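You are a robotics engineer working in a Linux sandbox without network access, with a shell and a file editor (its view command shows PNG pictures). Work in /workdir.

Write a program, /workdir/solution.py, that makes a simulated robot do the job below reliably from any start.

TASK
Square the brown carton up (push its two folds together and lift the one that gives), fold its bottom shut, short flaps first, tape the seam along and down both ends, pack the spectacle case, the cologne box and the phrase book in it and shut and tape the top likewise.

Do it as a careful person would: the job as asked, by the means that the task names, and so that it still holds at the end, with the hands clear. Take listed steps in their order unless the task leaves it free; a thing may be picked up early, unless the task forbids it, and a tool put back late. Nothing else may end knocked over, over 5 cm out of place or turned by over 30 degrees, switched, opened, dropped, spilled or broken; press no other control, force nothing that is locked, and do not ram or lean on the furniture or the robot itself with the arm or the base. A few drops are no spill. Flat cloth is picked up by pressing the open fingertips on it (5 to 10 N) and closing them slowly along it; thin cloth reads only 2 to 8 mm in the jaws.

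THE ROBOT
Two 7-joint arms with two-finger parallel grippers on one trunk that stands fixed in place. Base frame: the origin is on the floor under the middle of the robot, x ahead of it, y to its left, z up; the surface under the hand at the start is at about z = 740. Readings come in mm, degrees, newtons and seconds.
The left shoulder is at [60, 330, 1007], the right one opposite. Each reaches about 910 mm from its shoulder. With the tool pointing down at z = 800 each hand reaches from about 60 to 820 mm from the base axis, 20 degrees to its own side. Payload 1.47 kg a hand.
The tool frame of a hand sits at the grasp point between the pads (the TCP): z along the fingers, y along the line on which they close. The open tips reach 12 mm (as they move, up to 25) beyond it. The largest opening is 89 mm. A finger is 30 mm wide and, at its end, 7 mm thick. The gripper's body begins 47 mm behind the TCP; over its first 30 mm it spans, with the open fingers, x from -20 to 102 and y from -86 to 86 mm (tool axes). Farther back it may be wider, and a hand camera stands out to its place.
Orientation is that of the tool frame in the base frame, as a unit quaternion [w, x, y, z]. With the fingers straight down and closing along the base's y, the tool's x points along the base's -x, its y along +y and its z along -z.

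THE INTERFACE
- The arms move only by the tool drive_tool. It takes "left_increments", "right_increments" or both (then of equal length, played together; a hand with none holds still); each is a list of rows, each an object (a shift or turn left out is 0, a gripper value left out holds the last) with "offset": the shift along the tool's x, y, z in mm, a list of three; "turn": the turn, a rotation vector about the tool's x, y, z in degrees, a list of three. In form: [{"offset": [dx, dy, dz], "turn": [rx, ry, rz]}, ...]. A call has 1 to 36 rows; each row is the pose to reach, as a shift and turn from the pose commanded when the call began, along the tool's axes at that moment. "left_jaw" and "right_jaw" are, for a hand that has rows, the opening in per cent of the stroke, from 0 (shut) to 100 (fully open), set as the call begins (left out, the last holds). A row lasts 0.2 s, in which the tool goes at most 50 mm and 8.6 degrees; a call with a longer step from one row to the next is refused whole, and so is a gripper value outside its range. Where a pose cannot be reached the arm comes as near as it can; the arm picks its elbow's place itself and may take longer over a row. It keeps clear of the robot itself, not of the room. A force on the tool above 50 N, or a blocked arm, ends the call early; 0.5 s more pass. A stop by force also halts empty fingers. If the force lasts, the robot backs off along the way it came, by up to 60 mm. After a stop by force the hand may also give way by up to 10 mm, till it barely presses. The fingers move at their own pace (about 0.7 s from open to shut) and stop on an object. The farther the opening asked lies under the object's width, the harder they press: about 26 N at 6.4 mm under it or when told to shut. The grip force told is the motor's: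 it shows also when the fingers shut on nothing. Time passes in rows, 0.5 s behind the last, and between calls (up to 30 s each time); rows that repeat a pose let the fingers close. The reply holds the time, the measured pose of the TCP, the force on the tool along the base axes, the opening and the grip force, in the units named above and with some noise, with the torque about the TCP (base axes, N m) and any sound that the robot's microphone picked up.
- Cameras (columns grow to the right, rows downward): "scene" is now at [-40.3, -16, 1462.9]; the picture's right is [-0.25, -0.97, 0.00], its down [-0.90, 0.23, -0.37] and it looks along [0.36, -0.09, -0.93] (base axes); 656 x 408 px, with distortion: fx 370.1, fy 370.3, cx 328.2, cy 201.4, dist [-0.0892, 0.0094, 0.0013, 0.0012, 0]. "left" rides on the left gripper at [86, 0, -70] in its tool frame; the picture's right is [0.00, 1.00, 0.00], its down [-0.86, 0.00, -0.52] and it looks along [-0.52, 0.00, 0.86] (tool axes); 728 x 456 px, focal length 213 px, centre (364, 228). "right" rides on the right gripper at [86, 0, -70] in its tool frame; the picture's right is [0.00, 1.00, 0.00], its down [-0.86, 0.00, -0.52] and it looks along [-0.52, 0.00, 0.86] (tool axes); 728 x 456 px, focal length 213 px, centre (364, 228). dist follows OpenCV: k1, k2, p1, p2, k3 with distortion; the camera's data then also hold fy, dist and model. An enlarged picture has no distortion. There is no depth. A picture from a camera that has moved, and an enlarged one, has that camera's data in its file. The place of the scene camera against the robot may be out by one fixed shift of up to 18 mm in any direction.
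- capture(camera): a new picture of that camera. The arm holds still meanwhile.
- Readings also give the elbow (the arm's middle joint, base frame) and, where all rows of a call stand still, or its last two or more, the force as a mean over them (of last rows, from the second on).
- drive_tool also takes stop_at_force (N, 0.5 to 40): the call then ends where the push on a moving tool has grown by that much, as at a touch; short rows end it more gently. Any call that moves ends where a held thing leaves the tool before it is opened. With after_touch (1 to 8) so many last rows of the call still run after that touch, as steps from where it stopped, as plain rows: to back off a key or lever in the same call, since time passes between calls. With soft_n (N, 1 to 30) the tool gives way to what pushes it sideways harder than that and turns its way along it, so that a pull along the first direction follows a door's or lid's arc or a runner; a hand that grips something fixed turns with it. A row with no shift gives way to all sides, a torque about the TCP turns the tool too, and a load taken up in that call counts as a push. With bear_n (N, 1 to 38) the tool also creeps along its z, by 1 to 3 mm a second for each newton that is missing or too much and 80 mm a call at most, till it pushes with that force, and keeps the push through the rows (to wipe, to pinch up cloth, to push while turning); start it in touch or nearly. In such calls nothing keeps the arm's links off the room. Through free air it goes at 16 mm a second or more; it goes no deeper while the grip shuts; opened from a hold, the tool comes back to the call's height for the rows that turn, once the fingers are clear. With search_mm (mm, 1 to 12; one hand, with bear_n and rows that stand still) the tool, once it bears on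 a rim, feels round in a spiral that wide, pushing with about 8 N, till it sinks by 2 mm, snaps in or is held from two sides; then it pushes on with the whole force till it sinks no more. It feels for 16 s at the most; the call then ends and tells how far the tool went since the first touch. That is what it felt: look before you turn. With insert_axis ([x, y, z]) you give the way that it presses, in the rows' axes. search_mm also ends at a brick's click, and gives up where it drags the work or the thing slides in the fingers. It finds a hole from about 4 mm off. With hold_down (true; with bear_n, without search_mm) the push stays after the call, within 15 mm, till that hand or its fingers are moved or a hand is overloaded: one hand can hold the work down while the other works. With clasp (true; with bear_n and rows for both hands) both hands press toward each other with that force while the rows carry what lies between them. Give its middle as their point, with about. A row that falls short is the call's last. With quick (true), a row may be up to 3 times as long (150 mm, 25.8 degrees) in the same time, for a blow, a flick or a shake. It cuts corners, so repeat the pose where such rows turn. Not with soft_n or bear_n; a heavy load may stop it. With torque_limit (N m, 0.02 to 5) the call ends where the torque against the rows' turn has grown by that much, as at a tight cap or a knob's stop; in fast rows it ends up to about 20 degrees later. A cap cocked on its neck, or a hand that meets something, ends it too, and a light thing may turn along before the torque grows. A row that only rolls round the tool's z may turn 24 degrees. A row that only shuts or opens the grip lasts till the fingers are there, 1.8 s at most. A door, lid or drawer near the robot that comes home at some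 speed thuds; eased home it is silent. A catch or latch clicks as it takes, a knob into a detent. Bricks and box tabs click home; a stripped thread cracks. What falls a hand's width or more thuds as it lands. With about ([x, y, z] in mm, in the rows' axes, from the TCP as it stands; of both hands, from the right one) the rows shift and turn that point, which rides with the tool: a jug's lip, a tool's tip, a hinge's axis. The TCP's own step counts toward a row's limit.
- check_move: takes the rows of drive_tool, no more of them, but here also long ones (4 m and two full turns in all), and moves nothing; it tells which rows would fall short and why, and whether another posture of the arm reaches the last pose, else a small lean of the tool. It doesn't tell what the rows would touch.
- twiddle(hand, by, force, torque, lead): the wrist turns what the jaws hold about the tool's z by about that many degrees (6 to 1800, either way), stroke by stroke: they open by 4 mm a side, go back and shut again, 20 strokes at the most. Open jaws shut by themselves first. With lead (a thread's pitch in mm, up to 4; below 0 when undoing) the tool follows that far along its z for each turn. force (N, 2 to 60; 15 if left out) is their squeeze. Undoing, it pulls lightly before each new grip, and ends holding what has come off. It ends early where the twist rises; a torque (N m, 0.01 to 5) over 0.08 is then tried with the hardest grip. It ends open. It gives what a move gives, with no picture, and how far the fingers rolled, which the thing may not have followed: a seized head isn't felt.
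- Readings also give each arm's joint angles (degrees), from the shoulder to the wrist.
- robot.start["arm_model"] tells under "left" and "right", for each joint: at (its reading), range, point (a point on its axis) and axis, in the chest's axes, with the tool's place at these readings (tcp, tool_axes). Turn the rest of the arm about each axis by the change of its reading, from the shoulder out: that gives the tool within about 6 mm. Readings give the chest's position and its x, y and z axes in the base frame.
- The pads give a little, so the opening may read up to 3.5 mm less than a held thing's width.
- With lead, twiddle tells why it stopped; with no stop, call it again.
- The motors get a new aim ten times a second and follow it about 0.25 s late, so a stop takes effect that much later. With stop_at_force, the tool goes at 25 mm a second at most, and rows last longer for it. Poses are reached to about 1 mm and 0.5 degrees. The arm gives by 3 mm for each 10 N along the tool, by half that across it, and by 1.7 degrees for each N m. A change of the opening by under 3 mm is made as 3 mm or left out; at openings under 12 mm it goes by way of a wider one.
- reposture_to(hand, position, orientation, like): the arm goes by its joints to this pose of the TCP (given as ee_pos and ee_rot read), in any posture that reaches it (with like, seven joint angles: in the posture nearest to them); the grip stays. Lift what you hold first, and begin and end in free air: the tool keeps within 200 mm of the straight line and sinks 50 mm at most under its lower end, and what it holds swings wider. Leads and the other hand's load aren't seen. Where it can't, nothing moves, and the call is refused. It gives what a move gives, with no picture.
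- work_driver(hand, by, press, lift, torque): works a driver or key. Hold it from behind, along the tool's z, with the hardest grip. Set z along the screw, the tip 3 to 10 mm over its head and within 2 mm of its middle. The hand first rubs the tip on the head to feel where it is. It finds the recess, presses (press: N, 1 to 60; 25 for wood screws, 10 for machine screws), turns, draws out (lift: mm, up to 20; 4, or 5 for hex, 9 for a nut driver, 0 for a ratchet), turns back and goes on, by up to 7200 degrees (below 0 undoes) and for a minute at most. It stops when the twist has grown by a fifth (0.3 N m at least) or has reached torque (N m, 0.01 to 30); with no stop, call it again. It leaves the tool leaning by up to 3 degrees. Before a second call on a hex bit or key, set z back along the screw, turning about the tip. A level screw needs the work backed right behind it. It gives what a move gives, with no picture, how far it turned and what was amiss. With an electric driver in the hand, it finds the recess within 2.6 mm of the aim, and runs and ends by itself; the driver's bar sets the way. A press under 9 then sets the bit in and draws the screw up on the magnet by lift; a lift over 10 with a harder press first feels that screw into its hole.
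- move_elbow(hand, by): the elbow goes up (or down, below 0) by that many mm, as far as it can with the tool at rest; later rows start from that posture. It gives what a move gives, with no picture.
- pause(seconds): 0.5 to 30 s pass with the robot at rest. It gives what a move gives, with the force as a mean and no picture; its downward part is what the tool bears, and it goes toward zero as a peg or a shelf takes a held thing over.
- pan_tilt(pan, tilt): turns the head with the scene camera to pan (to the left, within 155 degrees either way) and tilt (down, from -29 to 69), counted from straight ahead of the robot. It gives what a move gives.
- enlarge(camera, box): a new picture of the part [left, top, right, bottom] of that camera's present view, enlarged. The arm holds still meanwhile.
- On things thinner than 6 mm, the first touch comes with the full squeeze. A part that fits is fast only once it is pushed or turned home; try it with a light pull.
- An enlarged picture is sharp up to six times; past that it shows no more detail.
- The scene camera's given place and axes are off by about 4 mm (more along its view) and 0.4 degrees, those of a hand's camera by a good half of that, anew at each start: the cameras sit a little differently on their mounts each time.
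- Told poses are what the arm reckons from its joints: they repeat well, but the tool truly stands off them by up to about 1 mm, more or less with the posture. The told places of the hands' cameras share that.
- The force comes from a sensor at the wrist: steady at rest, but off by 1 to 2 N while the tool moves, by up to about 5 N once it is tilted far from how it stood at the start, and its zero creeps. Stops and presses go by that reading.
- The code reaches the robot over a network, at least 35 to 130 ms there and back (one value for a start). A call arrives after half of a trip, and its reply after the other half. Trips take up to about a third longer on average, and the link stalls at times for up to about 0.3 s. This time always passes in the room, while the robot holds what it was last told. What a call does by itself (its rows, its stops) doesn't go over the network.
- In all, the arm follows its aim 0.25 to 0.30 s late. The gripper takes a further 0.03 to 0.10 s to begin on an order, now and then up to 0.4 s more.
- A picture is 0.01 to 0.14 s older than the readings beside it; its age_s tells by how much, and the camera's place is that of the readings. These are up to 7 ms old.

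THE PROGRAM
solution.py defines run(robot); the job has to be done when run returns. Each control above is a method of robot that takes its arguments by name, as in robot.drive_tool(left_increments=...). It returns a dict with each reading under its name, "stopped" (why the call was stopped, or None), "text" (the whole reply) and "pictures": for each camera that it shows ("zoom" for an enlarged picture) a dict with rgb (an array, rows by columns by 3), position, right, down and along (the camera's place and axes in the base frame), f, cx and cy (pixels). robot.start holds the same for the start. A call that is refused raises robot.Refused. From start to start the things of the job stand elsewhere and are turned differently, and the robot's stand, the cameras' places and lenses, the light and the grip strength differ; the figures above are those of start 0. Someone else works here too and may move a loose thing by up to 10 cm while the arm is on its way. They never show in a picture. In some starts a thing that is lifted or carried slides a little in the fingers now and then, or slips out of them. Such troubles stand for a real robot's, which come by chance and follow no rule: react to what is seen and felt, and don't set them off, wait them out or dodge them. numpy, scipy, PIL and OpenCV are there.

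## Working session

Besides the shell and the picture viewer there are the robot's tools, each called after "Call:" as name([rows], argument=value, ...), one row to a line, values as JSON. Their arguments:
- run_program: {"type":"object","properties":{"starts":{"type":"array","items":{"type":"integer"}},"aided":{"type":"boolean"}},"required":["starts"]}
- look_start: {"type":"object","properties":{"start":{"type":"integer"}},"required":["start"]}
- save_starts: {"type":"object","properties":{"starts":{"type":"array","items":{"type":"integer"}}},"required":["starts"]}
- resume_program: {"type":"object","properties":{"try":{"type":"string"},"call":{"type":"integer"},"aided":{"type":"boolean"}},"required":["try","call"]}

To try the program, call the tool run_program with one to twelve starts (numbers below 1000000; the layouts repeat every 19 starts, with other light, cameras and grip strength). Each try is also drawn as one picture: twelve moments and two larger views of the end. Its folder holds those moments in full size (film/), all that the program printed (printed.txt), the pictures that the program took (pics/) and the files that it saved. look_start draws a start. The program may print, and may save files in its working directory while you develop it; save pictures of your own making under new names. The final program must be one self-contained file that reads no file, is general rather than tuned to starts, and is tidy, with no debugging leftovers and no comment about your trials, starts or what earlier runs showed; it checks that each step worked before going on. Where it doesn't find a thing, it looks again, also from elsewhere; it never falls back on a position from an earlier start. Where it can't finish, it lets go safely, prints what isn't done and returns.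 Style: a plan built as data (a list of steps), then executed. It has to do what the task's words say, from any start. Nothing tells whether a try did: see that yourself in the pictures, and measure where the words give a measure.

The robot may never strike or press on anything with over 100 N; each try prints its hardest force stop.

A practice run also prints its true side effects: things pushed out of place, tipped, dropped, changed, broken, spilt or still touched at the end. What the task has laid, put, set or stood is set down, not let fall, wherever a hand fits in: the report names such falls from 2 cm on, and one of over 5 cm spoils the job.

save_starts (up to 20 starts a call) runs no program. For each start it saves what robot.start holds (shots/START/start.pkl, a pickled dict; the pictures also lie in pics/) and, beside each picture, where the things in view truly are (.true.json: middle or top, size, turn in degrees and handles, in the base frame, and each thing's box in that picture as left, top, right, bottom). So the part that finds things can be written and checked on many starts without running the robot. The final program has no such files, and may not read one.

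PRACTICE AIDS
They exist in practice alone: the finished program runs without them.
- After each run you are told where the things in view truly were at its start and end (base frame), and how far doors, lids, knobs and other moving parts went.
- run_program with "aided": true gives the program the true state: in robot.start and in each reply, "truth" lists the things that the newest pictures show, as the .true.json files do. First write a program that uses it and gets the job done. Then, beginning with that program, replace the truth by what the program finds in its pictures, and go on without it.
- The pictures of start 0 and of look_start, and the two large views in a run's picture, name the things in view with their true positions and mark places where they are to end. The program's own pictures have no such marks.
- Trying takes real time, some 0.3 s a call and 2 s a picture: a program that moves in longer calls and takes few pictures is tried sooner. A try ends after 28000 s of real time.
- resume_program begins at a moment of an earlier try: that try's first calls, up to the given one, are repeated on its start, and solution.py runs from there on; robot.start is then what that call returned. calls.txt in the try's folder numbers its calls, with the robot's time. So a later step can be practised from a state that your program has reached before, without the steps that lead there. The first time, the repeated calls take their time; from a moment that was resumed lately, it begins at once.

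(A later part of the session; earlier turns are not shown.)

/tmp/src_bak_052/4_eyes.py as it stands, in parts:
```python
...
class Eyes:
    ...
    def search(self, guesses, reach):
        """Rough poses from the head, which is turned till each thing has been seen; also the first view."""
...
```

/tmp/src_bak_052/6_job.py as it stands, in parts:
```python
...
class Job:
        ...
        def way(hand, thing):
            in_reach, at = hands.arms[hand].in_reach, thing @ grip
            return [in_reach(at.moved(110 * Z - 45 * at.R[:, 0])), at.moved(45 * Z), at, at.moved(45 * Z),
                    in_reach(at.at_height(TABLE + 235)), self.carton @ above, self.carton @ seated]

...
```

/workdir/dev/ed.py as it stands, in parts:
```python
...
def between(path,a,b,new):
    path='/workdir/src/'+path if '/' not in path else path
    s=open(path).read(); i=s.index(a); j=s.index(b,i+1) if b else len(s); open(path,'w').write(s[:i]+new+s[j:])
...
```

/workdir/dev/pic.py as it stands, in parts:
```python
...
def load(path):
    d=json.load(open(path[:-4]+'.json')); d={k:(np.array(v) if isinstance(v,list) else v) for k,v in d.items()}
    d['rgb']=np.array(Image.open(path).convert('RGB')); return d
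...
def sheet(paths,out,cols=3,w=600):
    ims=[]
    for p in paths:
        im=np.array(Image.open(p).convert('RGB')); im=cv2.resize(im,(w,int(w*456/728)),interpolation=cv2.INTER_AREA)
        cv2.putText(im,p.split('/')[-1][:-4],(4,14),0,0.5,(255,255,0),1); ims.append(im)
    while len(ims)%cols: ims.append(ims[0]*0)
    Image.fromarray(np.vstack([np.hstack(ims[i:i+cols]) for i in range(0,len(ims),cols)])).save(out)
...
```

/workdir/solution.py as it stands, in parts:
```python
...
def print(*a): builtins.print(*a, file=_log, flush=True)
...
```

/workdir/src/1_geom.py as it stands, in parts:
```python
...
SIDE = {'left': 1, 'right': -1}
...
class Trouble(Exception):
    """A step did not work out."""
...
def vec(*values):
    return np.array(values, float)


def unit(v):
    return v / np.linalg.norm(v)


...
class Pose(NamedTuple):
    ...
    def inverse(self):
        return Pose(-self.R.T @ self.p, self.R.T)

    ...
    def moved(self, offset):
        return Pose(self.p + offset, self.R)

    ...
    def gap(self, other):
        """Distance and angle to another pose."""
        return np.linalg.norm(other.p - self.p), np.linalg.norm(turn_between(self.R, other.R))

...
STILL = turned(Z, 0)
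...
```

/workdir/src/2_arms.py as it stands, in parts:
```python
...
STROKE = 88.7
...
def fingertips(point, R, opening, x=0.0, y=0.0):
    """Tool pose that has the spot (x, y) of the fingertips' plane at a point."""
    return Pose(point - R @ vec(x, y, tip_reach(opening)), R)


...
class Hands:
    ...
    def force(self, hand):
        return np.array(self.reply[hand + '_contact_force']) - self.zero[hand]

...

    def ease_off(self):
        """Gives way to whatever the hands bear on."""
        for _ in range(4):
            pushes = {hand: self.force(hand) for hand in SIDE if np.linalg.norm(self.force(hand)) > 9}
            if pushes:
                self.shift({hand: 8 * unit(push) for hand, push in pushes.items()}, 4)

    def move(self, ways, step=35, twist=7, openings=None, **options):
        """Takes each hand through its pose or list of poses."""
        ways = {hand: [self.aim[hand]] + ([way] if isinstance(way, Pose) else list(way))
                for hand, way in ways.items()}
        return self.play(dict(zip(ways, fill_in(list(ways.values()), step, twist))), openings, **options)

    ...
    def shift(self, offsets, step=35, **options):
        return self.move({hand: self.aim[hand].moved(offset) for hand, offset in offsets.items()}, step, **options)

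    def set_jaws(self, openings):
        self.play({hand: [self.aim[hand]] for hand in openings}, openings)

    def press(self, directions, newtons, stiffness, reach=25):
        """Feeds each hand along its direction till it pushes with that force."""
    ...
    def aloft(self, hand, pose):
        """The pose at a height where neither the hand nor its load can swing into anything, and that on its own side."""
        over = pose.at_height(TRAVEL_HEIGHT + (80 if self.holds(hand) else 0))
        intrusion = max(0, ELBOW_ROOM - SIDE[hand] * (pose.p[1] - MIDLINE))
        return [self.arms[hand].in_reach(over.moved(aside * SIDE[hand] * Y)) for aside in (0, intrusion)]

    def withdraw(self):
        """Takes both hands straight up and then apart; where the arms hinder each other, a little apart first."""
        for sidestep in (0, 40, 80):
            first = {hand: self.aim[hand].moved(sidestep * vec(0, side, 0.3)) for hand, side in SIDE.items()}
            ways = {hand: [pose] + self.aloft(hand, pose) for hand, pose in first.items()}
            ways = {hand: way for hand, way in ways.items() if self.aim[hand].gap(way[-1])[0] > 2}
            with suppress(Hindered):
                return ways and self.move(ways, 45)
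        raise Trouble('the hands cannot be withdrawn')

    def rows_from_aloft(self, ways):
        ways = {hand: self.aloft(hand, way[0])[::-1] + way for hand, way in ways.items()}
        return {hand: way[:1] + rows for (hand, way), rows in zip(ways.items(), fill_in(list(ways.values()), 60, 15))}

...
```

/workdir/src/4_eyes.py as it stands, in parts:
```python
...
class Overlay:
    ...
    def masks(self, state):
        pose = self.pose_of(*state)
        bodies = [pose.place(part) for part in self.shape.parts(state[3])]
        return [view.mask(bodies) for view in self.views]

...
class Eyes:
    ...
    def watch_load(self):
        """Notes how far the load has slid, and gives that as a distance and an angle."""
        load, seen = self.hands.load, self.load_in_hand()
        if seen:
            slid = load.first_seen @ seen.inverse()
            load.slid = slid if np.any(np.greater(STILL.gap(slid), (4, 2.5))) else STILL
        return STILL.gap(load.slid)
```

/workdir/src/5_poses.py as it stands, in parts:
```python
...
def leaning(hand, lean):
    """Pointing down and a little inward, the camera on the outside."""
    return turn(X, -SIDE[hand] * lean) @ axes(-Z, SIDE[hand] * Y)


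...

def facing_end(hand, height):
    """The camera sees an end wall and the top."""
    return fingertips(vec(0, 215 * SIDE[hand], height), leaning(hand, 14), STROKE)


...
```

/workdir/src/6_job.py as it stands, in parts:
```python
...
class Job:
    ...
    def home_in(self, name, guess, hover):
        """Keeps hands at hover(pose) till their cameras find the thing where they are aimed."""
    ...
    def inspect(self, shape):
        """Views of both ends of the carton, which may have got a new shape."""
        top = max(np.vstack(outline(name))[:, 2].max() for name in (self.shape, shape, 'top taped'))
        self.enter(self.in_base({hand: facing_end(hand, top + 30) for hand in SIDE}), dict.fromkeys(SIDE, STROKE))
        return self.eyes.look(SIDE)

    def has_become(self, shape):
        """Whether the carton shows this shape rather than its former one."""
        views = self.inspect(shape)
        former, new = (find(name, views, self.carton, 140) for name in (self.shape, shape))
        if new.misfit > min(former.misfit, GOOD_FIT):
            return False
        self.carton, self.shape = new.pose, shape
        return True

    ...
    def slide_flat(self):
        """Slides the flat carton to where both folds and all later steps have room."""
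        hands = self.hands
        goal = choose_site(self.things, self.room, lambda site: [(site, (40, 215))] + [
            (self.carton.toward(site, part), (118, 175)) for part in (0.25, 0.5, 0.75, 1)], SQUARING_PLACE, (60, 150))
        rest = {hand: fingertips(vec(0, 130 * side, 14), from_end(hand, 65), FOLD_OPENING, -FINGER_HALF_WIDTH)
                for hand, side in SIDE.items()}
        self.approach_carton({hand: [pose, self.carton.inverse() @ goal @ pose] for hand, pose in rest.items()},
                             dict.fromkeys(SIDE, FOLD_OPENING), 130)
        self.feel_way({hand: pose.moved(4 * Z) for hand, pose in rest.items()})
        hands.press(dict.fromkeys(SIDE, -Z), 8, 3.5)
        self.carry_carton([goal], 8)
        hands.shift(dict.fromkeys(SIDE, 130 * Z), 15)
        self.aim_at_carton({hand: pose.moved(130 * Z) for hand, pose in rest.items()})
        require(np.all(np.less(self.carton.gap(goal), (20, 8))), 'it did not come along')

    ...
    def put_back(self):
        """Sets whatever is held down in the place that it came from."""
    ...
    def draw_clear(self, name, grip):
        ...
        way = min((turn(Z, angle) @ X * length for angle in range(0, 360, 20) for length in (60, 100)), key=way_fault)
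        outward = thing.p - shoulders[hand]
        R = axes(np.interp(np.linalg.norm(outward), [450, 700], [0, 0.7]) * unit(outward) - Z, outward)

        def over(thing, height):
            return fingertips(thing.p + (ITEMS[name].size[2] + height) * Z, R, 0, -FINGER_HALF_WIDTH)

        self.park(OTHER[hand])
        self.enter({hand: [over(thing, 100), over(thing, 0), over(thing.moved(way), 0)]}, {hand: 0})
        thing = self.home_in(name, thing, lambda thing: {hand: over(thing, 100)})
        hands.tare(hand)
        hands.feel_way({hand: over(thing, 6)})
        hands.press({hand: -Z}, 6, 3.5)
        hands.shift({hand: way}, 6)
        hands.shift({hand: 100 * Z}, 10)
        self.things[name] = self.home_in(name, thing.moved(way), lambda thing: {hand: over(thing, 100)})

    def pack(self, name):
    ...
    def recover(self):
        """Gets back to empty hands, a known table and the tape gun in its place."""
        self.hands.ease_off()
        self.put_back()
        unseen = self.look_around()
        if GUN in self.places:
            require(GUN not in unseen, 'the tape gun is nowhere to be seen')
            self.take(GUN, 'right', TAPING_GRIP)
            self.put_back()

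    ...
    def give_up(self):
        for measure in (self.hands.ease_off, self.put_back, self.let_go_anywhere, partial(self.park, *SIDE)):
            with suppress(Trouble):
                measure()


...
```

```bash
cd /workdir && dev/m 53 | cut -c1-190 | head -190
```

```text
##### 053_start50
 [3] see tube [lr] at [ 370.4 -235.4] -70.1 bend 17 misfit 0.20 moved 11 err [-11.1   4.6] -71.1
 [4] see upended [lr] at [ 374.7 -239.3] -1.2 bend 44 misfit 0.25 moved 4 err [-2.3  1.7] -0.2
 [5] inhand tape gun [-0.1 -0.4  0.6] 0.5 misfit 0.03 true centre [ 37.4 -17.4  40.3]
 [5] inhand tape gun [ 0.7  1.2 -0.2] -2.7 misfit 0.04 true centre [ 35.4 -17.2  41.9]
 [5] lift -1
 [5] heard rr|r|||r|rrrrrrr|r|rr|s
 [5] inhand tape gun [1.4 0.3 0.8] -2.4 misfit 0.03 true centre [ 36.  -17.1  42.1]
 [5] put back at 0.09350667125249856
 [5] tape left [106 106 106 106 106 106 106  82  77]
 [5] tape right [106 106 106 106 106 106 106  68  67]
 [6] 248 REFUSED reposture_to was refused: it found no way there; nothing moved
 [6] see bottom taped [lr] at [ 340.1 -246.6] -0.8 bend -19 misfit 0.11 moved 31 err [-31.9  -4.1] -1.8
 [7] 275 >> stopped in row 3 (right hand): the held thing left the tool; the commanded pose is now the measured one
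 [7] see on its side [lr] at [ 404.9 -189.7] 32.1 bend 13 misfit 0.16 moved 32 err [22.4 21.3] 33.1
 [9] see spectacle case [r] at [360.3 149.7] -2.6 bend 22 misfit 0.08 moved 11 err [ 8.3 -2.3] 0.4
 [9] inhand spectacle case [-7.1  0.9 10. ] -3.4 misfit 0.04 true centre [13.8 -0.  26.7]
 [9] 329 >> heard: thud
 [9] 329 >> stopped in row 16 (right hand): the held thing left the tool; the commanded pose is now the measured one
 [9] at ['pack:1431', 'move:389', 'play:346', 'check_load:376'] call 329
 [9] Could not pack the spectacle case: the spectacle case slipped out of the fingers.
 [9] see spectacle case [s] at [375.4   9.3] -30.3 bend -0 misfit 0.03 moved 141 err [ 6.4 12.3] 0.7
 [9] area 0.0
 [9] see spectacle case [r] at [375.4  -8.5] -31.2 bend -0 misfit 0.08 moved 18 err [ 6.4 -5.5] -0.2
 [9] inhand spectacle case [ 3.1  1.  11.4] -1.9 misfit 0.04 true centre [23.4 -0.3 26.2]
 [9] inhand spectacle case [4.4 0.  9.7] -1.4 misfit 0.03 true centre [23.8  0.1 25.6]
 [9] area 0.9056010951165772
 [10] inhand cologne box [-1.8  1.2  5.8] -0.6 misfit 0.12 true centre [-18.1  -0.2  16.3]
 [10] inhand cologne box [-0.9  0.6  6. ] -1.5 misfit 0.12 true centre [-18.4   0.2  16.9]
 [10] area 0.9200725917809182
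 [11] inhand phrase book [-16.9  13.  -24.6] -1.0 misfit 0.10 true centre [-74.4   6.2  15.1]
 [11] at ['pack:1430', 'take:1287'] call 408
 [11] Could not pack the phrase book: the phrase book is not well in the fingers.
 [11] see phrase book [s] at [645.2 171.3] -4.8 bend 0 misfit 0.02 moved 46 err [12.2 13.3] 1.2
 [11] area 0.0
 [11] inhand phrase book [-4.7 -1.3  1.7] 1.0 misfit 0.07 true centre [-22.3   0.6  15.8]
 [11] inhand phrase book [-5.9 -1.   2.7] 4.8 misfit 0.04 true centre [-22.2  -0.9  18.4]
 [11] area 0.9875181992343367
 [12] see flared [lr] at [ 390.8 -215. ] 2.9 bend -136 misfit 0.24 moved 7 err [ 0.3 -2. ] -0.1
 [13] inhand tape gun [0.2 0.2 0.3] 0.0 misfit 0.03 true centre [ 36.6 -16.5  40.1]
 [13] inhand tape gun [ 0.7  1.1 -0.4] -3.0 misfit 0.04 true centre [ 35.1 -17.2  42.4]
 [13] at ['lay_strip:1342', 'press:410', 'require:35'] call 528
 [13] Could not tape the top: nothing pushes back where the carton should be.
 [13] 530 >> stopped in row 11 (right hand): the force on the tool passed its limit at 78 N (the readings are from after the stop) (hand on the other arm); the commanded pose i
 [13] 531 >> stopped in row 2 (right hand): the force on the tool passed its limit at 65 N (the readings are from after the stop) (hand on the other arm); the commanded pose is
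 [13] 532 >> stopped in row 3 (left hand): the force on the tool passed its limit at 62 N (the readings are from after the stop) (hand on the other arm); the commanded pose is 
 [13] at ['recover:1444', 'put_back:1306', 'enter:973', 'begin:474', 'withdraw:429'] call 532
 [13] Could not tape the top: the hands cannot be withdrawn.
 [13] 533 >> stopped in row 5 (right hand): the force on the tool passed its limit at 65 N (the readings are from after the stop) (hand on the other arm); the commanded pose is
 [13] 534 >> stopped in row 2 (right hand): the force on the tool passed its limit at 62 N (the readings are from after the stop) (hand on the other arm); the commanded pose is
 [13] 535 >> stopped in row 3 (right hand): the force on the tool passed its limit at 58 N (the readings are from after the stop); the commanded pose is now the measured one
 [13] at ['recover:1444', 'put_back:1306', 'enter:973', 'begin:474', 'withdraw:428', 'move:389', 'play:346', 'check_load:376'] call 535
 [13] Could not tape the top: the tape gun slipped out of the fingers.
 [13] 536 >> heard: thud, thud
 [13] see top folded [s] at [ 423.7 -260.3] 4.0 bend 2 misfit 0.02 moved 56 err [6.2 5.7] -0.0
 [13] see tape gun [s] at [114. -40.] -168.3 bend 0 misfit 0.02 moved 696
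 [13] inhand tape gun [-0.1 -0.8 -1.6] -0.3 misfit 0.03 true centre [ 34.9 -17.1  38.3]
 [13] 559 >> the right upper arm leant on something, up to 33 N
 [13] 559 >> stopped in row 19 (right hand): the arm was blocked; the commanded pose is now the measured one
 [13] 560 >> the right upper arm leant on something, up to 53 N
 [13] 560 >> stopped in row 3 (right hand): the arm was blocked; the commanded pose is now the measured one
 [13] 561 >> the right upper arm leant on something, up to 42 N
 [13] 561 >> stopped in row 1 (right hand): the force on the tool passed its limit at 55 N (the readings are from after the stop); the commanded pose is now the measured one
 [13] at ['recover:1449', 'put_back:1306', 'enter:973', 'begin:474', 'withdraw:429'] call 561
 [13] Could not tape the top: the hands cannot be withdrawn.
 [13] 562 >> the right upper arm leant on something, up to 34 N
 [13] 563 >> the right upper arm leant on something, up to 31 N
 [13] inhand tape gun [-13.1  20.6  -3. ] -8.6 misfit 0.13 true centre [16.9 -5.9 39.7]
 [13] put back at -2.6487813996700424
 [13] see tape gun [s] at [ 688.3 -483.6] 16.9 bend -0 misfit 0.02 moved 42
 [13] tape left [ 0  0  6  0  0  0 -5  0 86]
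 [13] inhand tape gun [ 0.1  0.1 -0. ] -0.1 misfit 0.03 true centre [ 36.7 -17.4  40.1]
 [13] inhand tape gun [ 0.7  1.1 -0.3] -2.6 misfit 0.04 true centre [ 35.3 -17.7  41.2]
 [13] at ['lay_strip:1342', 'press:410', 'require:35'] call 637
 [13] Could not tape the top: nothing pushes back where the carton should be.
 [13] 639 >> the left forearm leant on something, up to 23 N
 [13] 639 >> stopped in row 10 (left hand): the force on the tool passed its limit at 71 N (the readings are from after the stop) (hand on the other arm); the commanded pose is
 [13] 640 >> stopped in row 2 (left hand): the force on the tool passed its limit at 69 N (the readings are from after the stop) (hand on the other arm); the commanded pose is 
 [13] 641 >> stopped in row 2 (right hand): the force on the tool passed its limit at 62 N (the readings are from after the stop) (hand on the other arm); the commanded pose is
 [13] at ['recover:1444', 'put_back:1306', 'enter:973', 'begin:474', 'withdraw:429'] call 641
 [13] Could not tape the top: the hands cannot be withdrawn.
 [13] 644 >> stopped in row 4 (right hand): the force on the tool passed its limit at 71 N (the readings are from after the stop) (hand on the other arm); the commanded pose is
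 [13] 645 >> stopped in row 2 (right hand): the force on the tool passed its limit at 62 N (the readings are from after the stop) (hand on the other arm); the commanded pose is
 [13] 646 >> stopped in row 2 (right hand): the force on the tool passed its limit at 66 N (the readings are from after the stop) (hand on the other arm); the commanded pose is
 [13] inhand tape gun [ 2.9  3.7 -0.7] -2.4 misfit 0.03 true centre [ 37.9 -14.8  40.9]
 [13] 650 >> heard: thud, thud
 [13] 651 >> stopped in row 5 (left hand): the force on the tool passed its limit at 78 N (the readings are from after the stop) (hand on the other arm); the commanded pose is 
 [13] 652 >> stopped in row 2 (left hand): the force on the tool passed its limit at 70 N (the readings are from after the stop) (hand on the other arm); the commanded pose is 
 [13] 653 >> stopped in row 2 (right hand): the force on the tool passed its limit at 74 N (the readings are from after the stop) (hand on the other arm); the commanded pose is
  last: peek  wall 87 ? B ? ? 90 ? T 88 88 52 52 [491, -289, 790] -90 90 | step 13
##### 053_start56
 [3] see tube [lr] at [ 354.2 -250.9] -20.5 bend 13 misfit 0.23 moved 16 err [-17.3  -0.9] -20.5
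 [4] see upended [lr] at [ 380.4 -247.1] -5.6 bend 31 misfit 0.25 moved 10 err [2.4 3.9] -2.6
 [5] inhand tape gun [ 1.3 -1.4 -3.3] 0.1 misfit 0.03 true centre [ 36.9 -15.5  40.7]
 [5] 156 >> heard: thud
 [5] 156 >> stopped in row 11 (right hand): the held thing left the tool; the commanded pose is now the measured one
 [5] at ['lay_strip:1329', 'enter:973', 'begin:474', 'withdraw:428', 'move:389', 'play:346', 'check_load:376'] call 156
 [5] Could not tape the bottom: the tape gun slipped out of the fingers.
 [5] see tape gun [s] at [ 430.1 -658.5] 141.4 bend -0 misfit 0.29 moved 241
 [5] 164 r q [-33  24 -12  61  -1 139 170] fault 80.70
 [5] 165 >> right hand would fall short: row 9, 10, 11, 12, 13 (row 9: joint 7 at its end (1 is at the shoulder); short by 41.0 mm and 0.0 degrees; no clear posture reaches th
 [5] 166 r q [-33  24 -12  61  -1 139 170] fault 80.49
 [5] 167 >> right hand would fall short: row 9, 10, 11, 12, 13 (row 9: the arm is stretched; short by 41.0 mm and 0.0 degrees; no clear posture reaches the last pose from here
 [5] 168 r q [-33  24 -12  61  -1 139 170] fault 80.49
 [5] 169 >> right hand would fall short: row 9, 10, 11, 12, 13 (row 9: the arm is stretched; short by 41.0 mm and 0.0 degrees; no clear posture reaches the last pose from here
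 [5] 170 r q [145 -24 168  61  -1 139 171] fault 80.49
 [5] 171 >> right hand would fall short: row 9, 10, 11, 12, 13 (row 9: the arm is stretched; short by 41.0 mm and 0.0 degrees; no clear posture reaches the last pose from here
 [5] 172 r q [148 -24 163  61   0 139 169] fault 80.71
 [5] 173 >> right hand would fall short: row 9, 10, 11, 12, 13 (row 9: the arm is stretched; short by 40.0 mm and 0.0 degrees; no clear posture reaches the last pose from here
 [5] at ['recover:1448', 'take:1278', 'enter:973', 'begin:488'] call 173
 [5] Could not tape the bottom: the right arm has no posture for it.
 [5] see tape gun [s] at [ 429.2 -642.2] 140.1 bend 3 misfit 0.32 moved 16
 [5] see tape gun [s] at [ 427.9 -640.6] 141.1 bend -0 misfit 0.32 moved 18
 [5] see tape gun [s] at [ 425.2 -646.2] 140.7 bend 0 misfit 0.31 moved 13
 [5] see tape gun [s] at [ 427.2 -640.1] 141.3 bend -0 misfit 0.29 moved 19
 [5] 186 r q [ -3  37 -66  60  12 141 148] fault 69.97
 [5] 187 >> right hand would fall short: row 9, 10, 11, 12 (row 9: the arm is stretched; short by 57.0 mm and 0.0 degrees; no clear posture reaches the last pose from here)
 [5] 188 r q [ -3  37 -66  60  12 141 148] fault 69.74
 [5] 189 >> right hand would fall short: row 9, 10, 11, 12 (row 9: the arm is stretched; short by 58.0 mm and 0.0 degrees; no clear posture reaches the last pose from here)
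 [5] 190 r q [ -3  37 -66  60  12 141 148] fault 69.74
 [5] 191 >> right hand would fall short: row 9, 10, 11, 12 (row 9: the arm is stretched; short by 58.0 mm and 0.0 degrees; no clear posture reaches the last pose from here)
 [5] 192 r q [ -3  37 -66  60  12 141 148] fault 69.74
 [5] 193 >> right hand would fall short: row 9, 10, 11, 12 (row 9: the arm is stretched; short by 58.0 mm and 0.0 degrees; no clear posture reaches the last pose from here)
 [5] 194 r q [ -3  37 -66  60  12 141 148] fault 69.74
 [5] 195 >> right hand would fall short: row 9, 10, 11, 12 (row 9: the arm is stretched; short by 58.0 mm and 0.0 degrees; no clear posture reaches the last pose from here)
 [5] at ['recover:1448', 'take:1278', 'enter:973', 'begin:488'] call 195
 [5] Could not tape the bottom: the right arm has no posture for it.
 [5] see tape gun [s] at [ 435.1 -634.2] 138.3 bend 0 misfit 0.30 moved 10
 [5] see tape gun [s] at [ 431.6 -631.9] 139.0 bend 0 misfit 0.33 moved 9
 [5] see tape gun [s] at [ 430.8 -634.2] 138.9 bend 5 misfit 0.33 moved 7
 [5] see tape gun [s] at [ 428.8 -631.9] 140.0 bend 1 misfit 0.27 moved 8
 [5] 208 r q [ -4  37 -66  59  14 142 150] like [ -26   83 -159   42   49  175   74] fault 65.76
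 [5] 209 >> right hand would fall short: row 9, 10, 11, 12 (row 9: the arm is stretched; short by 56.0 mm and 0.0 degrees; no clear posture reaches the last pose from here)
 [5] 210 r q [ -4  37 -66  59  14 142 150] like [ -26   83 -159   42   49  175   74] fault 65.61
 [5] 211 >> right hand would fall short: row 9, 10, 11, 12 (row 9: the arm is stretched; short by 56.0 mm and 0.0 degrees; no clear posture reaches the last pose from here)
 [5] 212 r q [ -4  37 -66  59  14 142 150] like [ -26   83 -159   42   49  175   74] fault 65.61
 [5] 213 >> right hand would fall short: row 9, 10, 11, 12 (row 9: the arm is stretched; short by 56.0 mm and 0.0 degrees; no clear posture reaches the last pose from here)
 [5] 214 r q [  97  -55  -83   56  -29  151 -134] fault 65.61
 [5] 215 >> right hand would fall short: row 9, 10, 11, 12 (row 9: the arm is stretched; short by 56.0 mm and 0.0 degrees; no clear posture reaches the last pose from here)
 [5] 216 r q [  97  -55  -83   56  -29  151 -134] fault 65.78
 [5] 217 >> right hand would fall short: row 9, 10, 11, 12 (row 9: the arm is stretched; short by 56.0 mm and 0.0 degrees; no clear posture reaches the last pose from here)
 [5] at ['recover:1448', 'take:1278', 'enter:973', 'begin:488'] call 217
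 [5] Could not tape the bottom: the right arm has no posture for it.
 [5] see tape gun [s] at [ 425.3 -629.9] 140.3 bend 5 misfit 0.31 moved 4
 [5] see tape gun [s] at [ 430.2 -619.5] 138.5 bend -0 misfit 0.34 moved 13
 [5] see tape gun [s] at [ 433.2 -624.3] 138.2 bend 0 misfit 0.32 moved 9
 [5] see tape gun [s] at [ 429.6 -618.5] 138.7 bend 0 misfit 0.30 moved 13
 [5] 230 r q [-22  26 -29  60   5 140 169] fault 72.03
 [5] 231 >> right hand would fall short: row 9, 10, 11, 12 (row 9: joint 7 at its end (1 is at the shoulder); short by 50.0 mm and 0.0 degrees; no clear posture reaches the la
 [5] 232 r q [-22  26 -29  60   5 140 169] fault 71.81
 [5] 233 >> right hand would fall short: row 9, 10, 11, 12 (row 9: joint 7 at its end (1 is at the shoulder); short by 50.0 mm and 0.0 degrees; no clear posture reaches the la
 [5] 234 r q [ -54   25   18   61   -3  139 -174] fault 71.81
 [5] 235 >> right hand would fall short: row 9, 10, 11, 12 (row 9: joint 7 at its end (1 is at the shoulder); short by 50.0 mm and 0.0 degrees; no clear posture reaches the la
 [5] 236 r q [ -54   25   18   61   -3  139 -174] fault 72.02
 [5] 237 >> right hand would fall short: row 9, 10, 11, 12 (row 9: joint 7 at its end (1 is at the shoulder); short by 50.0 mm and 0.0 degrees; no clear posture reaches the la
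 [5] 238 r q [-23  26 -27  60   4 140 170] fault 72.02
 [5] 239 >> right hand would fall short: row 9, 10, 11, 12 (row 9: joint 7 at its end (1 is at the shoulder); short by 50.0 mm and 0.0 degrees; no clear posture reaches the la
 [5] at ['recover:1448', 'take:1278', 'enter:973', 'begin:488'] call 239
 [5] Could not tape the bottom: the right arm has no posture for it.
 [5] see tape gun [s] at [ 434.1 -607.7] 136.9 bend 0 misfit 0.32 moved 12
 [5] see tape gun [s] at [ 433.8 -604.1] 136.8 bend 0 misfit 0.36 moved 15
 [5] see tape gun [s] at [ 428.6 -610. ] 137.5 bend 0 misfit 0.33 moved 9
 [5] see tape gun [s] at [ 427.4 -605.9] 139.2 bend 0 misfit 0.31 moved 13
 [5] see tape gun [l] at [ 490.8 -556.4] 116.0 bend 0 misfit 0.22 moved 87
 [5] 261 r q [  90  -55  -85   62  -15  135 -112] fault 43.55
 [5] 262 >> right hand would fall short: row 9, 10, 11, 12 (row 9: the arm is stretched; short by 30.0 mm and 0.0 degrees; no clear posture reaches the last pose from here)
 [5] 263 r q [  89  -55  -85   62  -15  135 -112] fault 43.36
 [5] 264 >> right hand would fall short: row 9, 10, 11, 12 (row 9: the arm is stretched; short by 30.0 mm and 0.0 degrees; no clear posture reaches the last pose from here)
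 [5] 265 r q [  89  -55  -85   62  -15  135 -112] fault 43.36
 [5] 266 >> right hand would fall short: row 9, 10, 11, 12 (row 9: the arm is stretched; short by 30.0 mm and 0.0 degrees; no clear posture reaches the last pose from here)
 [5] 267 r q [ -15   32  -52   59   30  143 -172] fault 43.36
 [5] 268 >> right hand would fall short: row 9, 10, 11, 12 (row 9: the arm is stretched; short by 30.0 mm and 0.0 degrees; no clear posture reaches the last pose from here)
 [5] 269 r q [ -15   32  -52   59   30  143 -172] fault 43.53
 [5] 270 >> right hand would fall short: row 9, 10, 11, 12 (row 9: the arm is stretched; short by 30.0 mm and 0.0 degrees; no clear posture reaches the last pose from here)
 [5] at ['recover:1448', 'take:1278', 'enter:973', 'begin:488'] call 270
 [5] Could not tape the bottom: the right arm has no posture for it.
  last: peek  wall ? 87 B ? 93 52 53 T ? 0 ? ? [307, -244, 859] -93 90 | step 5
##### 053_start59
 [2] see flat [lr] at [ 409.7 -273.2] -90.5 bend 6 misfit 0.22 moved 23
 [3] see tube [lr] at [ 343.8 -261.2] 0.7 bend 17 misfit 0.20 moved 36 err [-36.7  -0.7] 0.7
 [4] see upended [lr] at [ 368.4 -254.4] -2.8 bend 19 misfit 0.24 moved 11 err [-3.6  5.1] 1.2
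 [5] inhand tape gun [ 0.9 -1.7 -1.5] -0.2 misfit 0.03 true centre [ 38.4 -16.8  42.4]
 [5] inhand tape gun [ 0.9 -2.3 -0.6] -3.3 misfit 0.04 true centre [ 37.1 -17.3  44.6]
 [5] lift -1
 [5] heard rrr|r|||r|rrrrrrr|r|rr|s
 [5] inhand tape gun [ 1.4 -2.   1.4] -3.3 misfit 0.03 true centre [ 36.2 -16.8  45.1]
 [5] put back at -2.00552020172222
 [5] tape left [106 107 106 106 107 106 106  98 101]
 [5] tape right [106 106 107 106 106 106 107  74  65]
 [6] see bottom taped [lr] at [ 350.7 -263.3] 0.2 bend 50 misfit 0.11 moved 29 err [-30.3  -0.3] 0.2
```

```bash
cd /workdir
cat > dev/m <<'E'
#!/usr/bin/env python3
"""m FIRST [LAST] [s=START] [n=MAXLINES]: short summary of runs (only the unusual lines)"""
import sys,glob,re
O=dict(a.split('=') for a in sys.argv[1:] if '=' in a); P=[a for a in sys.argv[1:] if '=' not in a]
a=int(P[0]); b=int(P[1]) if len(P)>1 else 9999; N=int(O.get('n',14))
for d in sorted(glob.glob('/workdir/runs/*'),key=lambda d:(int(d.split('/')[-1].split('_')[0]),d)):
    n=int(d.split('/')[-1].split('_')[0])
    if not a<=n<=b or ('s' in O and d.split('start')[1] not in O['s'].split(',')): continue
    try: L=open(d+'/log.txt').read().split('\n')
    except FileNotFoundError: print(d,'no log'); continue
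    step=''; out=[]; heard=[]; first=None
    for i,l in enumerate(L):
        s=l.strip(); add=lambda t:out.append(f' [{step}] '+re.sub(r' +',' ',t))
        if l.startswith('=='): step=l.split()[1]; continue
        m=re.search(r' fault (-?[\d.]+)$',l)
        if m and not s.startswith('pack'):
            if float(m[1])>1.3: add(s[:100])
        elif s.startswith('see '):
            mis=float(re.search(r'misfit ([\d.]+)',s)[1]); mv=int(re.search(r'moved (\d+)',s)[1]); e=re.search(r'err \[(.*)\] (\S+)',s)
            big=e and (max(abs(float(v)) for v in e[1].split())>(25 if '[s]' in s else 9) or abs(float(e[2]))>(6 if '[s]' in s else 3))
            former=L[i+1].strip().startswith('see ') and '[lr]' in s and L[i+1].split('[')[0]!=l.split('[')[0] and '[lr]' in L[i+1]
            if former:
                m2=float(re.search(r'misfit ([\d.]+)',L[i+1])[1])
                if mis<m2+.02: add(f'close call {mis} vs {m2} '+s[:20])
            elif mis>.17 or big or (mv>35 and step!='0'): add(s[:120])
        elif s.startswith('inhand'):
            v=[float(x) for x in re.search(r'\[(.*?)\]',s)[1].split()]; ang=float(re.search(r'\] (\S+) misfit',s)[1]); mis=float(re.search(r'misfit ([\d.]+)',s)[1])
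            if mis>.17 or abs(v[0])>8 or abs(ang)>(5 if 'gun' in s else 8): add(s[:100])
        elif s.startswith('heard'): heard.append(s[6:])
        elif s.startswith('tape '):
            if min(map(int,re.findall(r'-?\d+',s)))<45: add(s)
        elif s.startswith('area'):
            if 0<float(s[5:])<.5: add(s[:10])
        elif s.startswith(('put back at','seated at')):
            if abs(float(s.split()[-1]))>7: add(s[:18])
        elif s.startswith('pack fault'):
            if float(s.split()[-1])>1: add(s[:16])
        elif s.startswith('lift'):
            if s!='lift -1': add(s)
        elif s.startswith("at ["): add(re.sub(r"[\[\]',]",'',s)[:90])
        elif 'held thing left' in l or 'heard: rip' in l or s.startswith(('width','sunk','room','end pic','span','peek')): pass
        elif s: add(s.replace('(the readings are from after the stop)','').replace('the force on the tool passed its limit','limit').split('; the commanded')[0][:130])
    print('#####',d.split('/')[-1],'step',step,*heard)
    print('\n'.join(out[:N])+(f'\n ... {len(out)-N} more' if len(out)>N else ''))
E
dev/m 53 s=59,68 n=30; sed -n 1342p solution.py; grep -A14 "^== 13" runs/053_start50/log.txt | cut -c1-170
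```

```text
##### 053_start59 step 14 rrr|r|||r|rrrrrrr|r|rr|s rr|r|||r|rrrrrrr|r|rrr|s
 [9] inhand spectacle case [-95.5 3.5 14.3] -14.1 misfit 0.06 true centre [-63.8 5. 30.5]
 [9] at pack:1430 take:1287 call 328
 [9] Could not pack the spectacle case: the spectacle case is not well in the fingers.
 [9] see spectacle case [s] at [353.4 19.2] -8.5 bend 6 misfit 0.03 moved 69 err [14.4 1.2] 0.5
 [9] seated at 9.166666
 [10] pack fault 4.723
##### 053_start68 step 11 rrr|r|||r|rrrrrrrr|r|rr|s
 [1] at slide_flat:1113 require:35 call 45
 [1] Could not slide the flat carton clear: it did not come along.
 [10] at pack:1430 take:1289 move:389 play:346 check_load:376 call 391
 [10] Could not pack the cologne box: the cologne box slipped out of the fingers.
 [11] pack fault 29.94
 [11] see phrase book [l] at [734.4 99.7] -96.9 bend 1 misfit 1.00 moved 11 err [-3.6 2.7] 0.1
 [11] at pack:1429 draw_clear:1405 home_in:1018 require:35 call 434
 [11] Could not pack the phrase book: "phrase book" is not where it was seen.
 [11] pack fault 29.94
 [11] see phrase book [l] at [733.7 100.1] -97.0 bend -0 misfit 1.00 moved 12 err [-4.3 3.1] 0.0
 [11] at pack:1429 draw_clear:1405 home_in:1018 require:35 call 449
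 [11] Could not pack the phrase book: "phrase book" is not where it was seen.
 [11] pack fault 29.90
 [11] see phrase book [l] at [734. 99.8] -97.4 bend 0 misfit 1.00 moved 11 err [-4. 2.8] -0.4
 [11] at pack:1429 draw_clear:1405 home_in:1018 require:35 call 464
 [11] Could not pack the phrase book: "phrase book" is not where it was seen.
 [11] pack fault 30.02
 [11] see phrase book [l] at [733.8 100.1] -97.4 bend -0 misfit 1.00 moved 11 err [-4.2 3.1] -0.4
 [11] at pack:1429 draw_clear:1405 home_in:1018 require:35 call 479
 [11] Could not pack the phrase book: "phrase book" is not where it was seen.
 [11] pack fault 29.93
 [11] see phrase book [l] at [733.9 99.9] -97.3 bend -0 misfit 1.00 moved 12 err [-4.1 2.9] -0.3
 [11] at pack:1429 draw_clear:1405 home_in:1018 require:35 call 494
 [11] Could not pack the phrase book: "phrase book" is not where it was seen.
 [11] pack fault 29.91
 [11] see phrase book [l] at [734.3 100.3] -97.2 bend 1 misfit 1.00 moved 12 err [-3.7 3.3] -0.2
 [11] at pack:1429 draw_clear:1405 home_in:1018 require:35 call 509
 [11] Could not pack the phrase book: "phrase book" is not where it was seen.
 [11] Not done: pack the phrase book; fold the top shut; tape the top; take the hands clear.
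        hands.press({'right': -along}, 8, 0.8)
== 13 tape the top call 482 t 926
   484 l q [-42 -38  -4 123  -3  95 -46] fault 0.17
   488 r q [-32 -11  -7 114  45  68 -87] fault 0.65
   see tape gun [r] at [ 681.5 -442.3] 34.0 bend 0 misfit 0.02 moved 14 err [ 1.1 -0.8] -0.0
   inhand tape gun [0.2 0.2 0.3] 0.0 misfit 0.03 true centre [ 36.6 -16.5  40.1]
   500 r q [-21 -17   1  94   0 103 -23] fault 0.19
   501 l q [ 31 -54  28 156  28  17  -5] fault 0.30
   see top folded [lr] at [ 393.  -213.3] 3.5 bend 2 misfit 0.04 moved 4 err [ 2.5 -0.3] 0.5
   inhand tape gun [ 0.7  1.1 -0.4] -3.0 misfit 0.04 true centre [ 35.1 -17.2  42.4]
   at ['lay_strip:1342', 'press:410', 'require:35'] call 528
Could not tape the top: nothing pushes back where the carton should be.
   530 >> heard: rip, snap
   530 >> stopped in row 11 (right hand): the force on the tool passed its limit at 78 N (the readings are from after the stop) (hand on the other arm); the commanded pos
   531 >> stopped in row 2 (right hand): the force on the tool passed its limit at 65 N (the readings are from after the stop) (hand on the other arm); the commanded pose
   532 >> stopped in row 3 (left hand): the force on the tool passed its limit at 62 N (the readings are from after the stop) (hand on the other arm); the commanded pose 
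```

```bash
cd /workdir && grep -A22 "^== 10" runs/053_start68/log.txt | cut -c1-170; sed -n 388,393p runs/053_start68/calls.txt | cut -c1-200; grep -B3 -A8 "^== 1 " runs/053_start68/log.txt | cut -c1-150| tail -8;  grep -A14 "^== 10" runs/053_start59/log.txt | cut -c1-150
python3 - <<'E'
import sys,json,glob
sys.path.insert(0,'dev')
from pic import *
def shot(run,n):
    for l in open(f'runs/{run}/looks.jsonl'):
        l=json.loads(l)
        if l['n']>=n: return [sorted(p for p in glob.glob(f'runs/{run}/pics/*_{c}.png') if '/000_' not in p)[i-1] for c,i in l['shots']]
sheet(shot('053_start68',434)+shot('053_start56',160)+shot('053_start56',255)+shot('053_start68',45),'/tmp/s.png',2,728)
E
```

```text
== 10 pack the cologne box call 377 t 671
pack fault 0.03237955469633149
   379 l q [ 20  17   3  67   0  95 -42] fault 0.03
   see cologne box [l] at [612.1  81. ] -65.8 bend 1 misfit 0.03 moved 15 err [0.1 3. ] 0.2
   see cologne box [l] at [612.5  80.1] -65.2 bend 10 misfit 0.03 moved 1 err [0.5 2.1] 0.8
   inhand cologne box [-1.9 -0.7 -2.1] 1.3 misfit 0.11 true centre [-16.7   0.1  16.2]
   391 >> stopped in row 3 (left hand): the held thing left the tool; the commanded pose is now the measured one
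   at ['pack:1430', 'take:1289', 'move:389', 'play:346', 'check_load:376'] call 391
Could not pack the cologne box: the cologne box slipped out of the fingers.
   394 l q [-42 -38  -5 123  -3  95 -47] fault 0.10
   see flared [s] at [ 413.4 -227. ] 2.7 bend -1 misfit 0.03 moved 15
   see tape gun [s] at [ 691.4 -591.9] 11.4 bend 0 misfit 0.02 moved 24
   see cologne box [s] at [626.6  73.2] -63.7 bend -0 misfit 0.02 moved 16 err [13.6 -4.8] 1.3
   see phrase book [s] at [741.9  91. ] 85.3 bend 0 misfit 0.03 moved 0 err [ 3.9 -6. ] 2.3
area 0.0
pack fault 0.09806996702706759
   403 l q [ 24  17  -2  67   0  95 -41] fault 0.10
   see cologne box [l] at [612.9  80.6] -66.3 bend -0 misfit 0.03 moved 16 err [-0.1  2.6] -1.3
   see cologne box [l] at [613.5  80.3] -65.3 bend 0 misfit 0.03 moved 1 err [0.5 2.3] -0.3
   inhand cologne box [-1.3 -0.5 -1.9] 0.8 misfit 0.11 true centre [-16.7   0.2  16.1]
   see flared [l] at [ 406.9 -214.1] 2.6 bend -7 misfit 0.05 moved 14 err [ 1.4 -0.1] -0.4
   inhand cologne box [-1.  -0.8 -2.2] -2.2 misfit 0.11 true centre [-16.3   0.1  16.3]
seated at 2.3759864637131614
388 687.0 s drive_tool
389 688.6 s drive_tool
390 688.7 s capture
391 690.2 s drive_tool
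392 692.9 s drive_tool
393 694.1 s drive_tool
   15 l q [ 20  21   4  67  22  87 -80] fault 0.14
   16 r q [  -6    7  -21   84   26   95 -103] fault 0.16
   see flat [lr] at [ 561.1 -251.6] -13.4 bend -16 misfit 0.03 moved 15
   see flat [lr] at [ 560.8 -250.7] -13.4 bend 4 misfit 0.03 moved 1
   see flat [lr] at [ 441.2 -268.9] 1.4 bend 4 misfit 0.03 moved 21
   see flat [lr] at [ 441.3 -268.9] 1.5 bend -0 misfit 0.03 moved 0
   at ['slide_flat:1113', 'require:35'] call 45
Could not slide the flat carton clear: it did not come along.
== 10 pack the cologne box call 366 t 670
pack fault 4.723594568337561
   368 r q [-52 -18  27 106   8  90 -62] fault 0.10
   see cologne box [r] at [399.6 -59.8] 3.5 bend 11 misfit 0.08 moved 21 err [-2.4  1.2] -0.5
   see cologne box [r] at [398.6 -59.8] 4.3 bend -0 misfit 0.08 moved 1 err [-3.4  1.2] 0.3
   see cologne box [r] at [473.3   3.4] 4.5 bend 8 misfit 0.09 moved 2 err [-3.7  1.4] 0.5
pack fault 0.0646971623829941
   388 r q [-60 -16  35 103   9  90 -30] fault 0.06
   see cologne box [r] at [475.9   4.7] 4.0 bend 0 misfit 0.09 moved 3 err [-1.1  2.7] -0.0
   inhand cologne box [-4.2 -1.8  7.1] -4.4 misfit 0.15 true centre [-17.2   0.2  17.3]
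   see flared [r] at [ 391.4 -248. ] 1.8 bend -6 misfit 0.03 moved 0 err [0.4 3.5] -0.2
   inhand cologne box [-3.3 -1.2  5.6] -3.5 misfit 0.12 true centre [-17.2   0.4  17.6]
seated at 0.6888888888888687
area 0.833046603463152
   peek  wall 87 87 B 90 90 90 90 T 0 0 -43 -42 [462, -246, 790] -88 90
```

View /tmp/s.png

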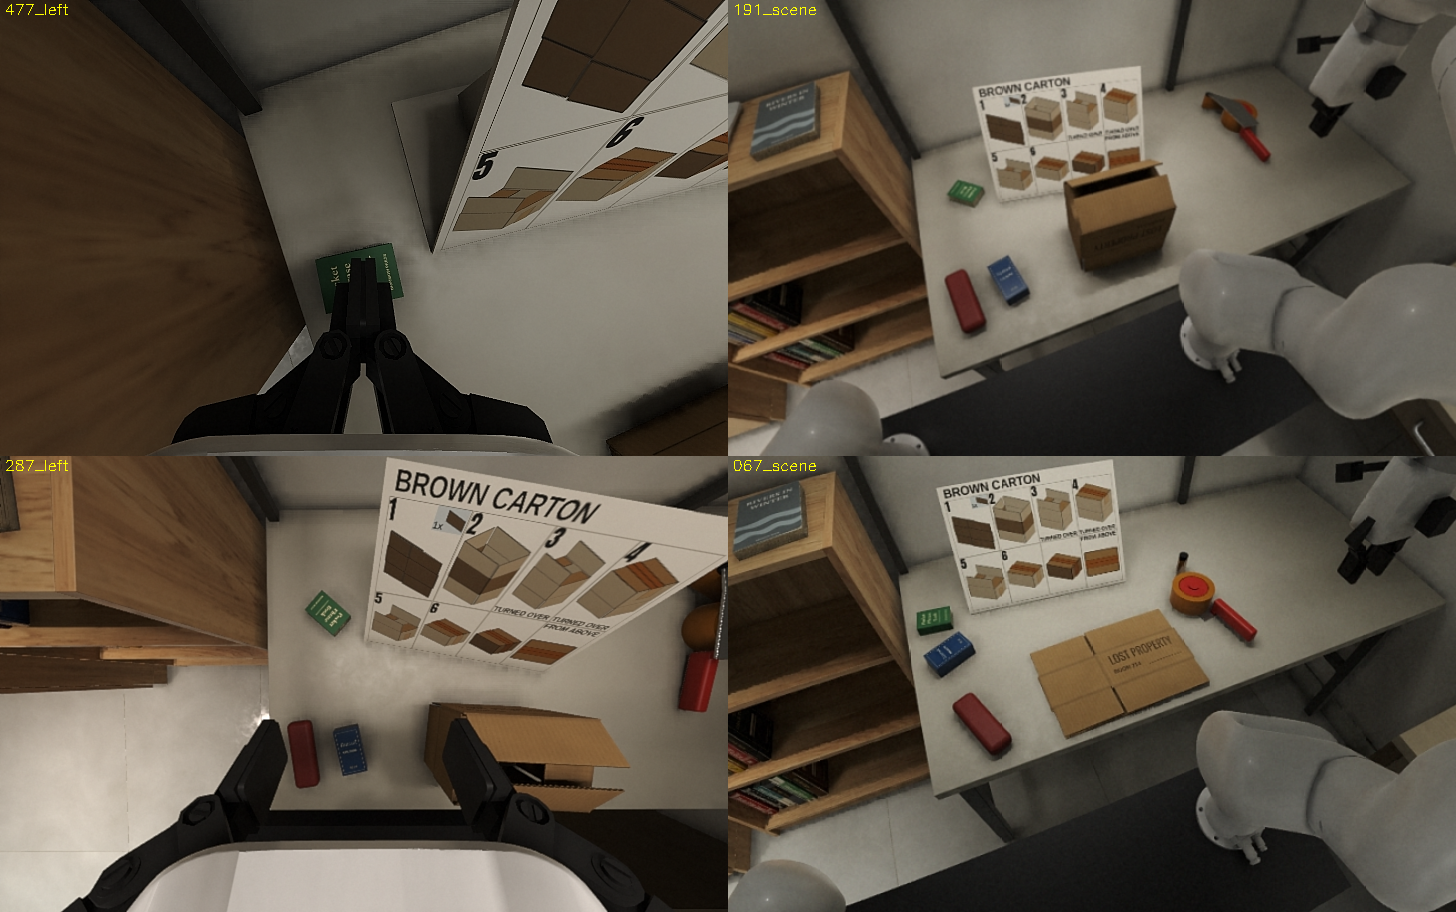

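```bash
cd /workdir
dev/do <<'E'
sub(P,"fingertips(vec(0, 215 * SIDE[hand], height), leaning(hand, 14), STROKE)","fingertips(vec(0, 200 * SIDE[hand], top + 110), leaning(hand, 32), STROKE)")
sub(P,"def facing_end(hand, height):","def facing_end(hand, top):")
sub(J,"facing_end(hand, top + 30)","facing_end(hand, top)")
sub(J,"for name in (self.shape, shape, 'top taped'))","for name in (self.shape, shape))")
sub(E,"self.shape.parts(state[3])]","self.shape.parts(np.clip(state[3], -25, 25))]")
sub(E,"""            slid = load.first_seen @ seen.inverse()
            load.slid = slid if np.any(np.greater(STILL.gap(slid), (4, 2.5))) else STILL
""","""            load.slid = load.first_seen @ seen.inverse()
""")
sub(J,"hands.press({'right': -along}, 8, 0.8)","hands.press({'right': -along}, 8, 0.8, 45)")
sub(J,"(20, 8))), 'it did not come along')","(30, 8))), 'it did not come along')")
between(A,"    def ease_off(self):","    def move(",'''    def ease_off(self):
        """Gives way to whatever the hands bear on."""
        for _ in range(4):
            pushes = {hand: self.force(hand) for hand in SIDE if np.linalg.norm(self.force(hand)) > 9}
            if pushes:
                self.shift({hand: 8 * unit(push) for hand, push in pushes.items()}, 4)

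''')
between(A,"    def withdraw(self):","    def rows_from_aloft",'''    def withdraw(self, **options):
        """Takes both hands straight up and then apart; where the arms hinder each other, a little apart first."""
        for sidestep in (0, 40, 80):
            first = {hand: self.aim[hand].moved(sidestep * vec(0, side, 0.3)) for hand, side in SIDE.items()}
            ways = {hand: [pose] + self.aloft(hand, pose) for hand, pose in first.items()}
            ways = {hand: way for hand, way in ways.items() if self.aim[hand].gap(way[-1])[0] > 2}
            with suppress(Hindered):
                if not (ways and self.move(ways, 45, **options)):
                    return
            self.ease_off()
        raise Trouble('the hands cannot be withdrawn')

    def back_out(self):
        """Withdraws by feel, as it is not known what the hands are near."""
        self.ease_off()
        self.withdraw(stop_at_force=15)

''')
sub(J,"""        self.hands.ease_off()
        self.put_back()
""","""        self.hands.back_out()
        self.put_back()
""")
sub(J,"for measure in (self.hands.ease_off, ","for measure in (self.hands.back_out, ")
sub(J,"""over(thing.moved(way), 0)]}, {hand: 0})
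        thing = self.home_in(name, thing, lambda thing: {hand: over(thing, 100)})
""","""over(thing.moved(way), 0)]}, {hand: STROKE})
        thing = self.home_in(name, thing, lambda thing: {hand: over(thing, 100)})
        hands.set_jaws({hand: 0})
""")
sub(J,"""        hands.shift({hand: 100 * Z}, 10)
""","""        hands.shift({hand: 100 * Z}, 10)
        hands.set_jaws({hand: STROKE})
""")
E
grep -n "def lay_strip" -A75 src/6_job.py | cut -c1-150 | sed -n 1,30p; ls runs/052_start41/pics | tr '\n' ' '; grep -h "seated at" runs/05[13]*/log.txt | sed 's/.* \([-0-9.]*\)\]*$/\1/' | cut -c1-5 | tr '\n' ' '
```

```text
376:    def lay_strip(self, middle):
377-        """One strip: up the left end, along the seam, down the right end, cut on the blade."""
378-        hands = self.hands
379-        top = middle + LONG_HINGE + HALF_BOARD
380-        end, seam, low = HALF_LENGTH + HALF_BOARD, top + ROLLER, top - 44
381-        wall = end + ROLLER
382-        to_left_end = [carrying_gun(-wall - 60, top + 85), carrying_gun(wall + 35, top + 85), taping(wall + 40, top, 0),
383-                       taping(wall + 12, low, 0)]
384-        off_right_end = [taping(-wall - 20, low + 10, 36), taping(-wall - 20, top, 30), to_left_end[0]]
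385-        aside, hover = astride_seam(top + 58, 45).moved(-100 * X), astride_seam(top + 58, -55)
386-        ways = in_turn({'right': to_left_end[:3], 'left': [aside] * 3}, {'left': [hover, astride_seam(top, -55)]},
387-                       {'right': [to_left_end[3], taping(wall, seam, 0), taping(end - 30, seam, 0)]},
388-                       {'left': [hover, aside]}, {'right': [taping(20, seam, 33), taping(-80, seam, 55)]},
389-                       {'left': [astride_seam(top + 50, 62), astride_seam(top, 62)]},
390-                       {'right': [taping(-wall, seam, 55), taping(-wall, low, 55)] + off_right_end})
391-        self.enter(self.in_base(ways), {'left': 0})
392-        self.follow({'right': to_left_end[1]}, 25)
393-        self.feel_way({'right': to_left_end[2]})
394-        self.aim_at_carton({'left': aside, 'right': to_left_end[2]})
395-        self.follow({'left': hover})
396-        hands.set_jaws({'left': STROKE})
397-        hands.tare(*SIDE)
398-        self.follow({'left': astride_seam(top + 2, -55)}, 6)
399-        hands.press({'left': -Z}, 18, 3.5)
400-
401-        along = self.carton.R[:, 1]
402-        require(np.all(np.less(self.eyes.watch_load(), (20, 15))), 'the tape gun has slid too far')
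403-        self.follow({'right': to_left_end[2:] + [taping(wall, low, 0)]}, 15)
404-        hands.press({'right': -along}, 8, 0.8, 45)
405-        hands.shift({'right': (top - 12 - low) * Z}, 4)
227_right.json 227_right.png 234_right.json 234_right.png 2.9 -0.7 -0.6 2.4 -0.5 -0.6 1.8 -0.9 -0.4 2.3 -0.4 -0.5 2.9 -0.4 0.1 1.2 -1.4  1.8 -0.5 0.2 3.3 -0.3 0.3  -0.4 2.566 -0.11 -0.22 9.166 0.688 -0.03 1.266 2.375 
```

```bash
cd /workdir && python3 - <<'E'
import sys,json,glob
sys.path.insert(0,'dev')
from pic import *
ps=sorted(glob.glob('runs/052_start41/pics/*.png'))
ps=[p for p in ps if '/000_' not in p]
sheet(ps[-4:],'/tmp/s.png',2,728)
E
tail -2 runs/052_start41/truth.jsonl | python3 -c "
import sys,json
for l in sys.stdin:
    for t in json.loads(l)['truth']:
        if 'gun' in t['name']: print(t)"
```

```text
{'name': 'red tape gun', 'centre': [364.0, -611.0, 767.0], 'size': [307.0, 125.0, 58.0], 'yaw': 101.0, 'tilt': 176, 'foot_top_z': [727.0, 808.0], 'handles': [[365.0, -705.0, 761.0]]}
{'name': 'red tape gun', 'centre': [364.0, -611.0, 767.0], 'size': [307.0, 125.0, 58.0], 'yaw': 101.0, 'tilt': 176, 'foot_top_z': [727.0, 808.0], 'handles': [[365.0, -705.0, 761.0]]}
```

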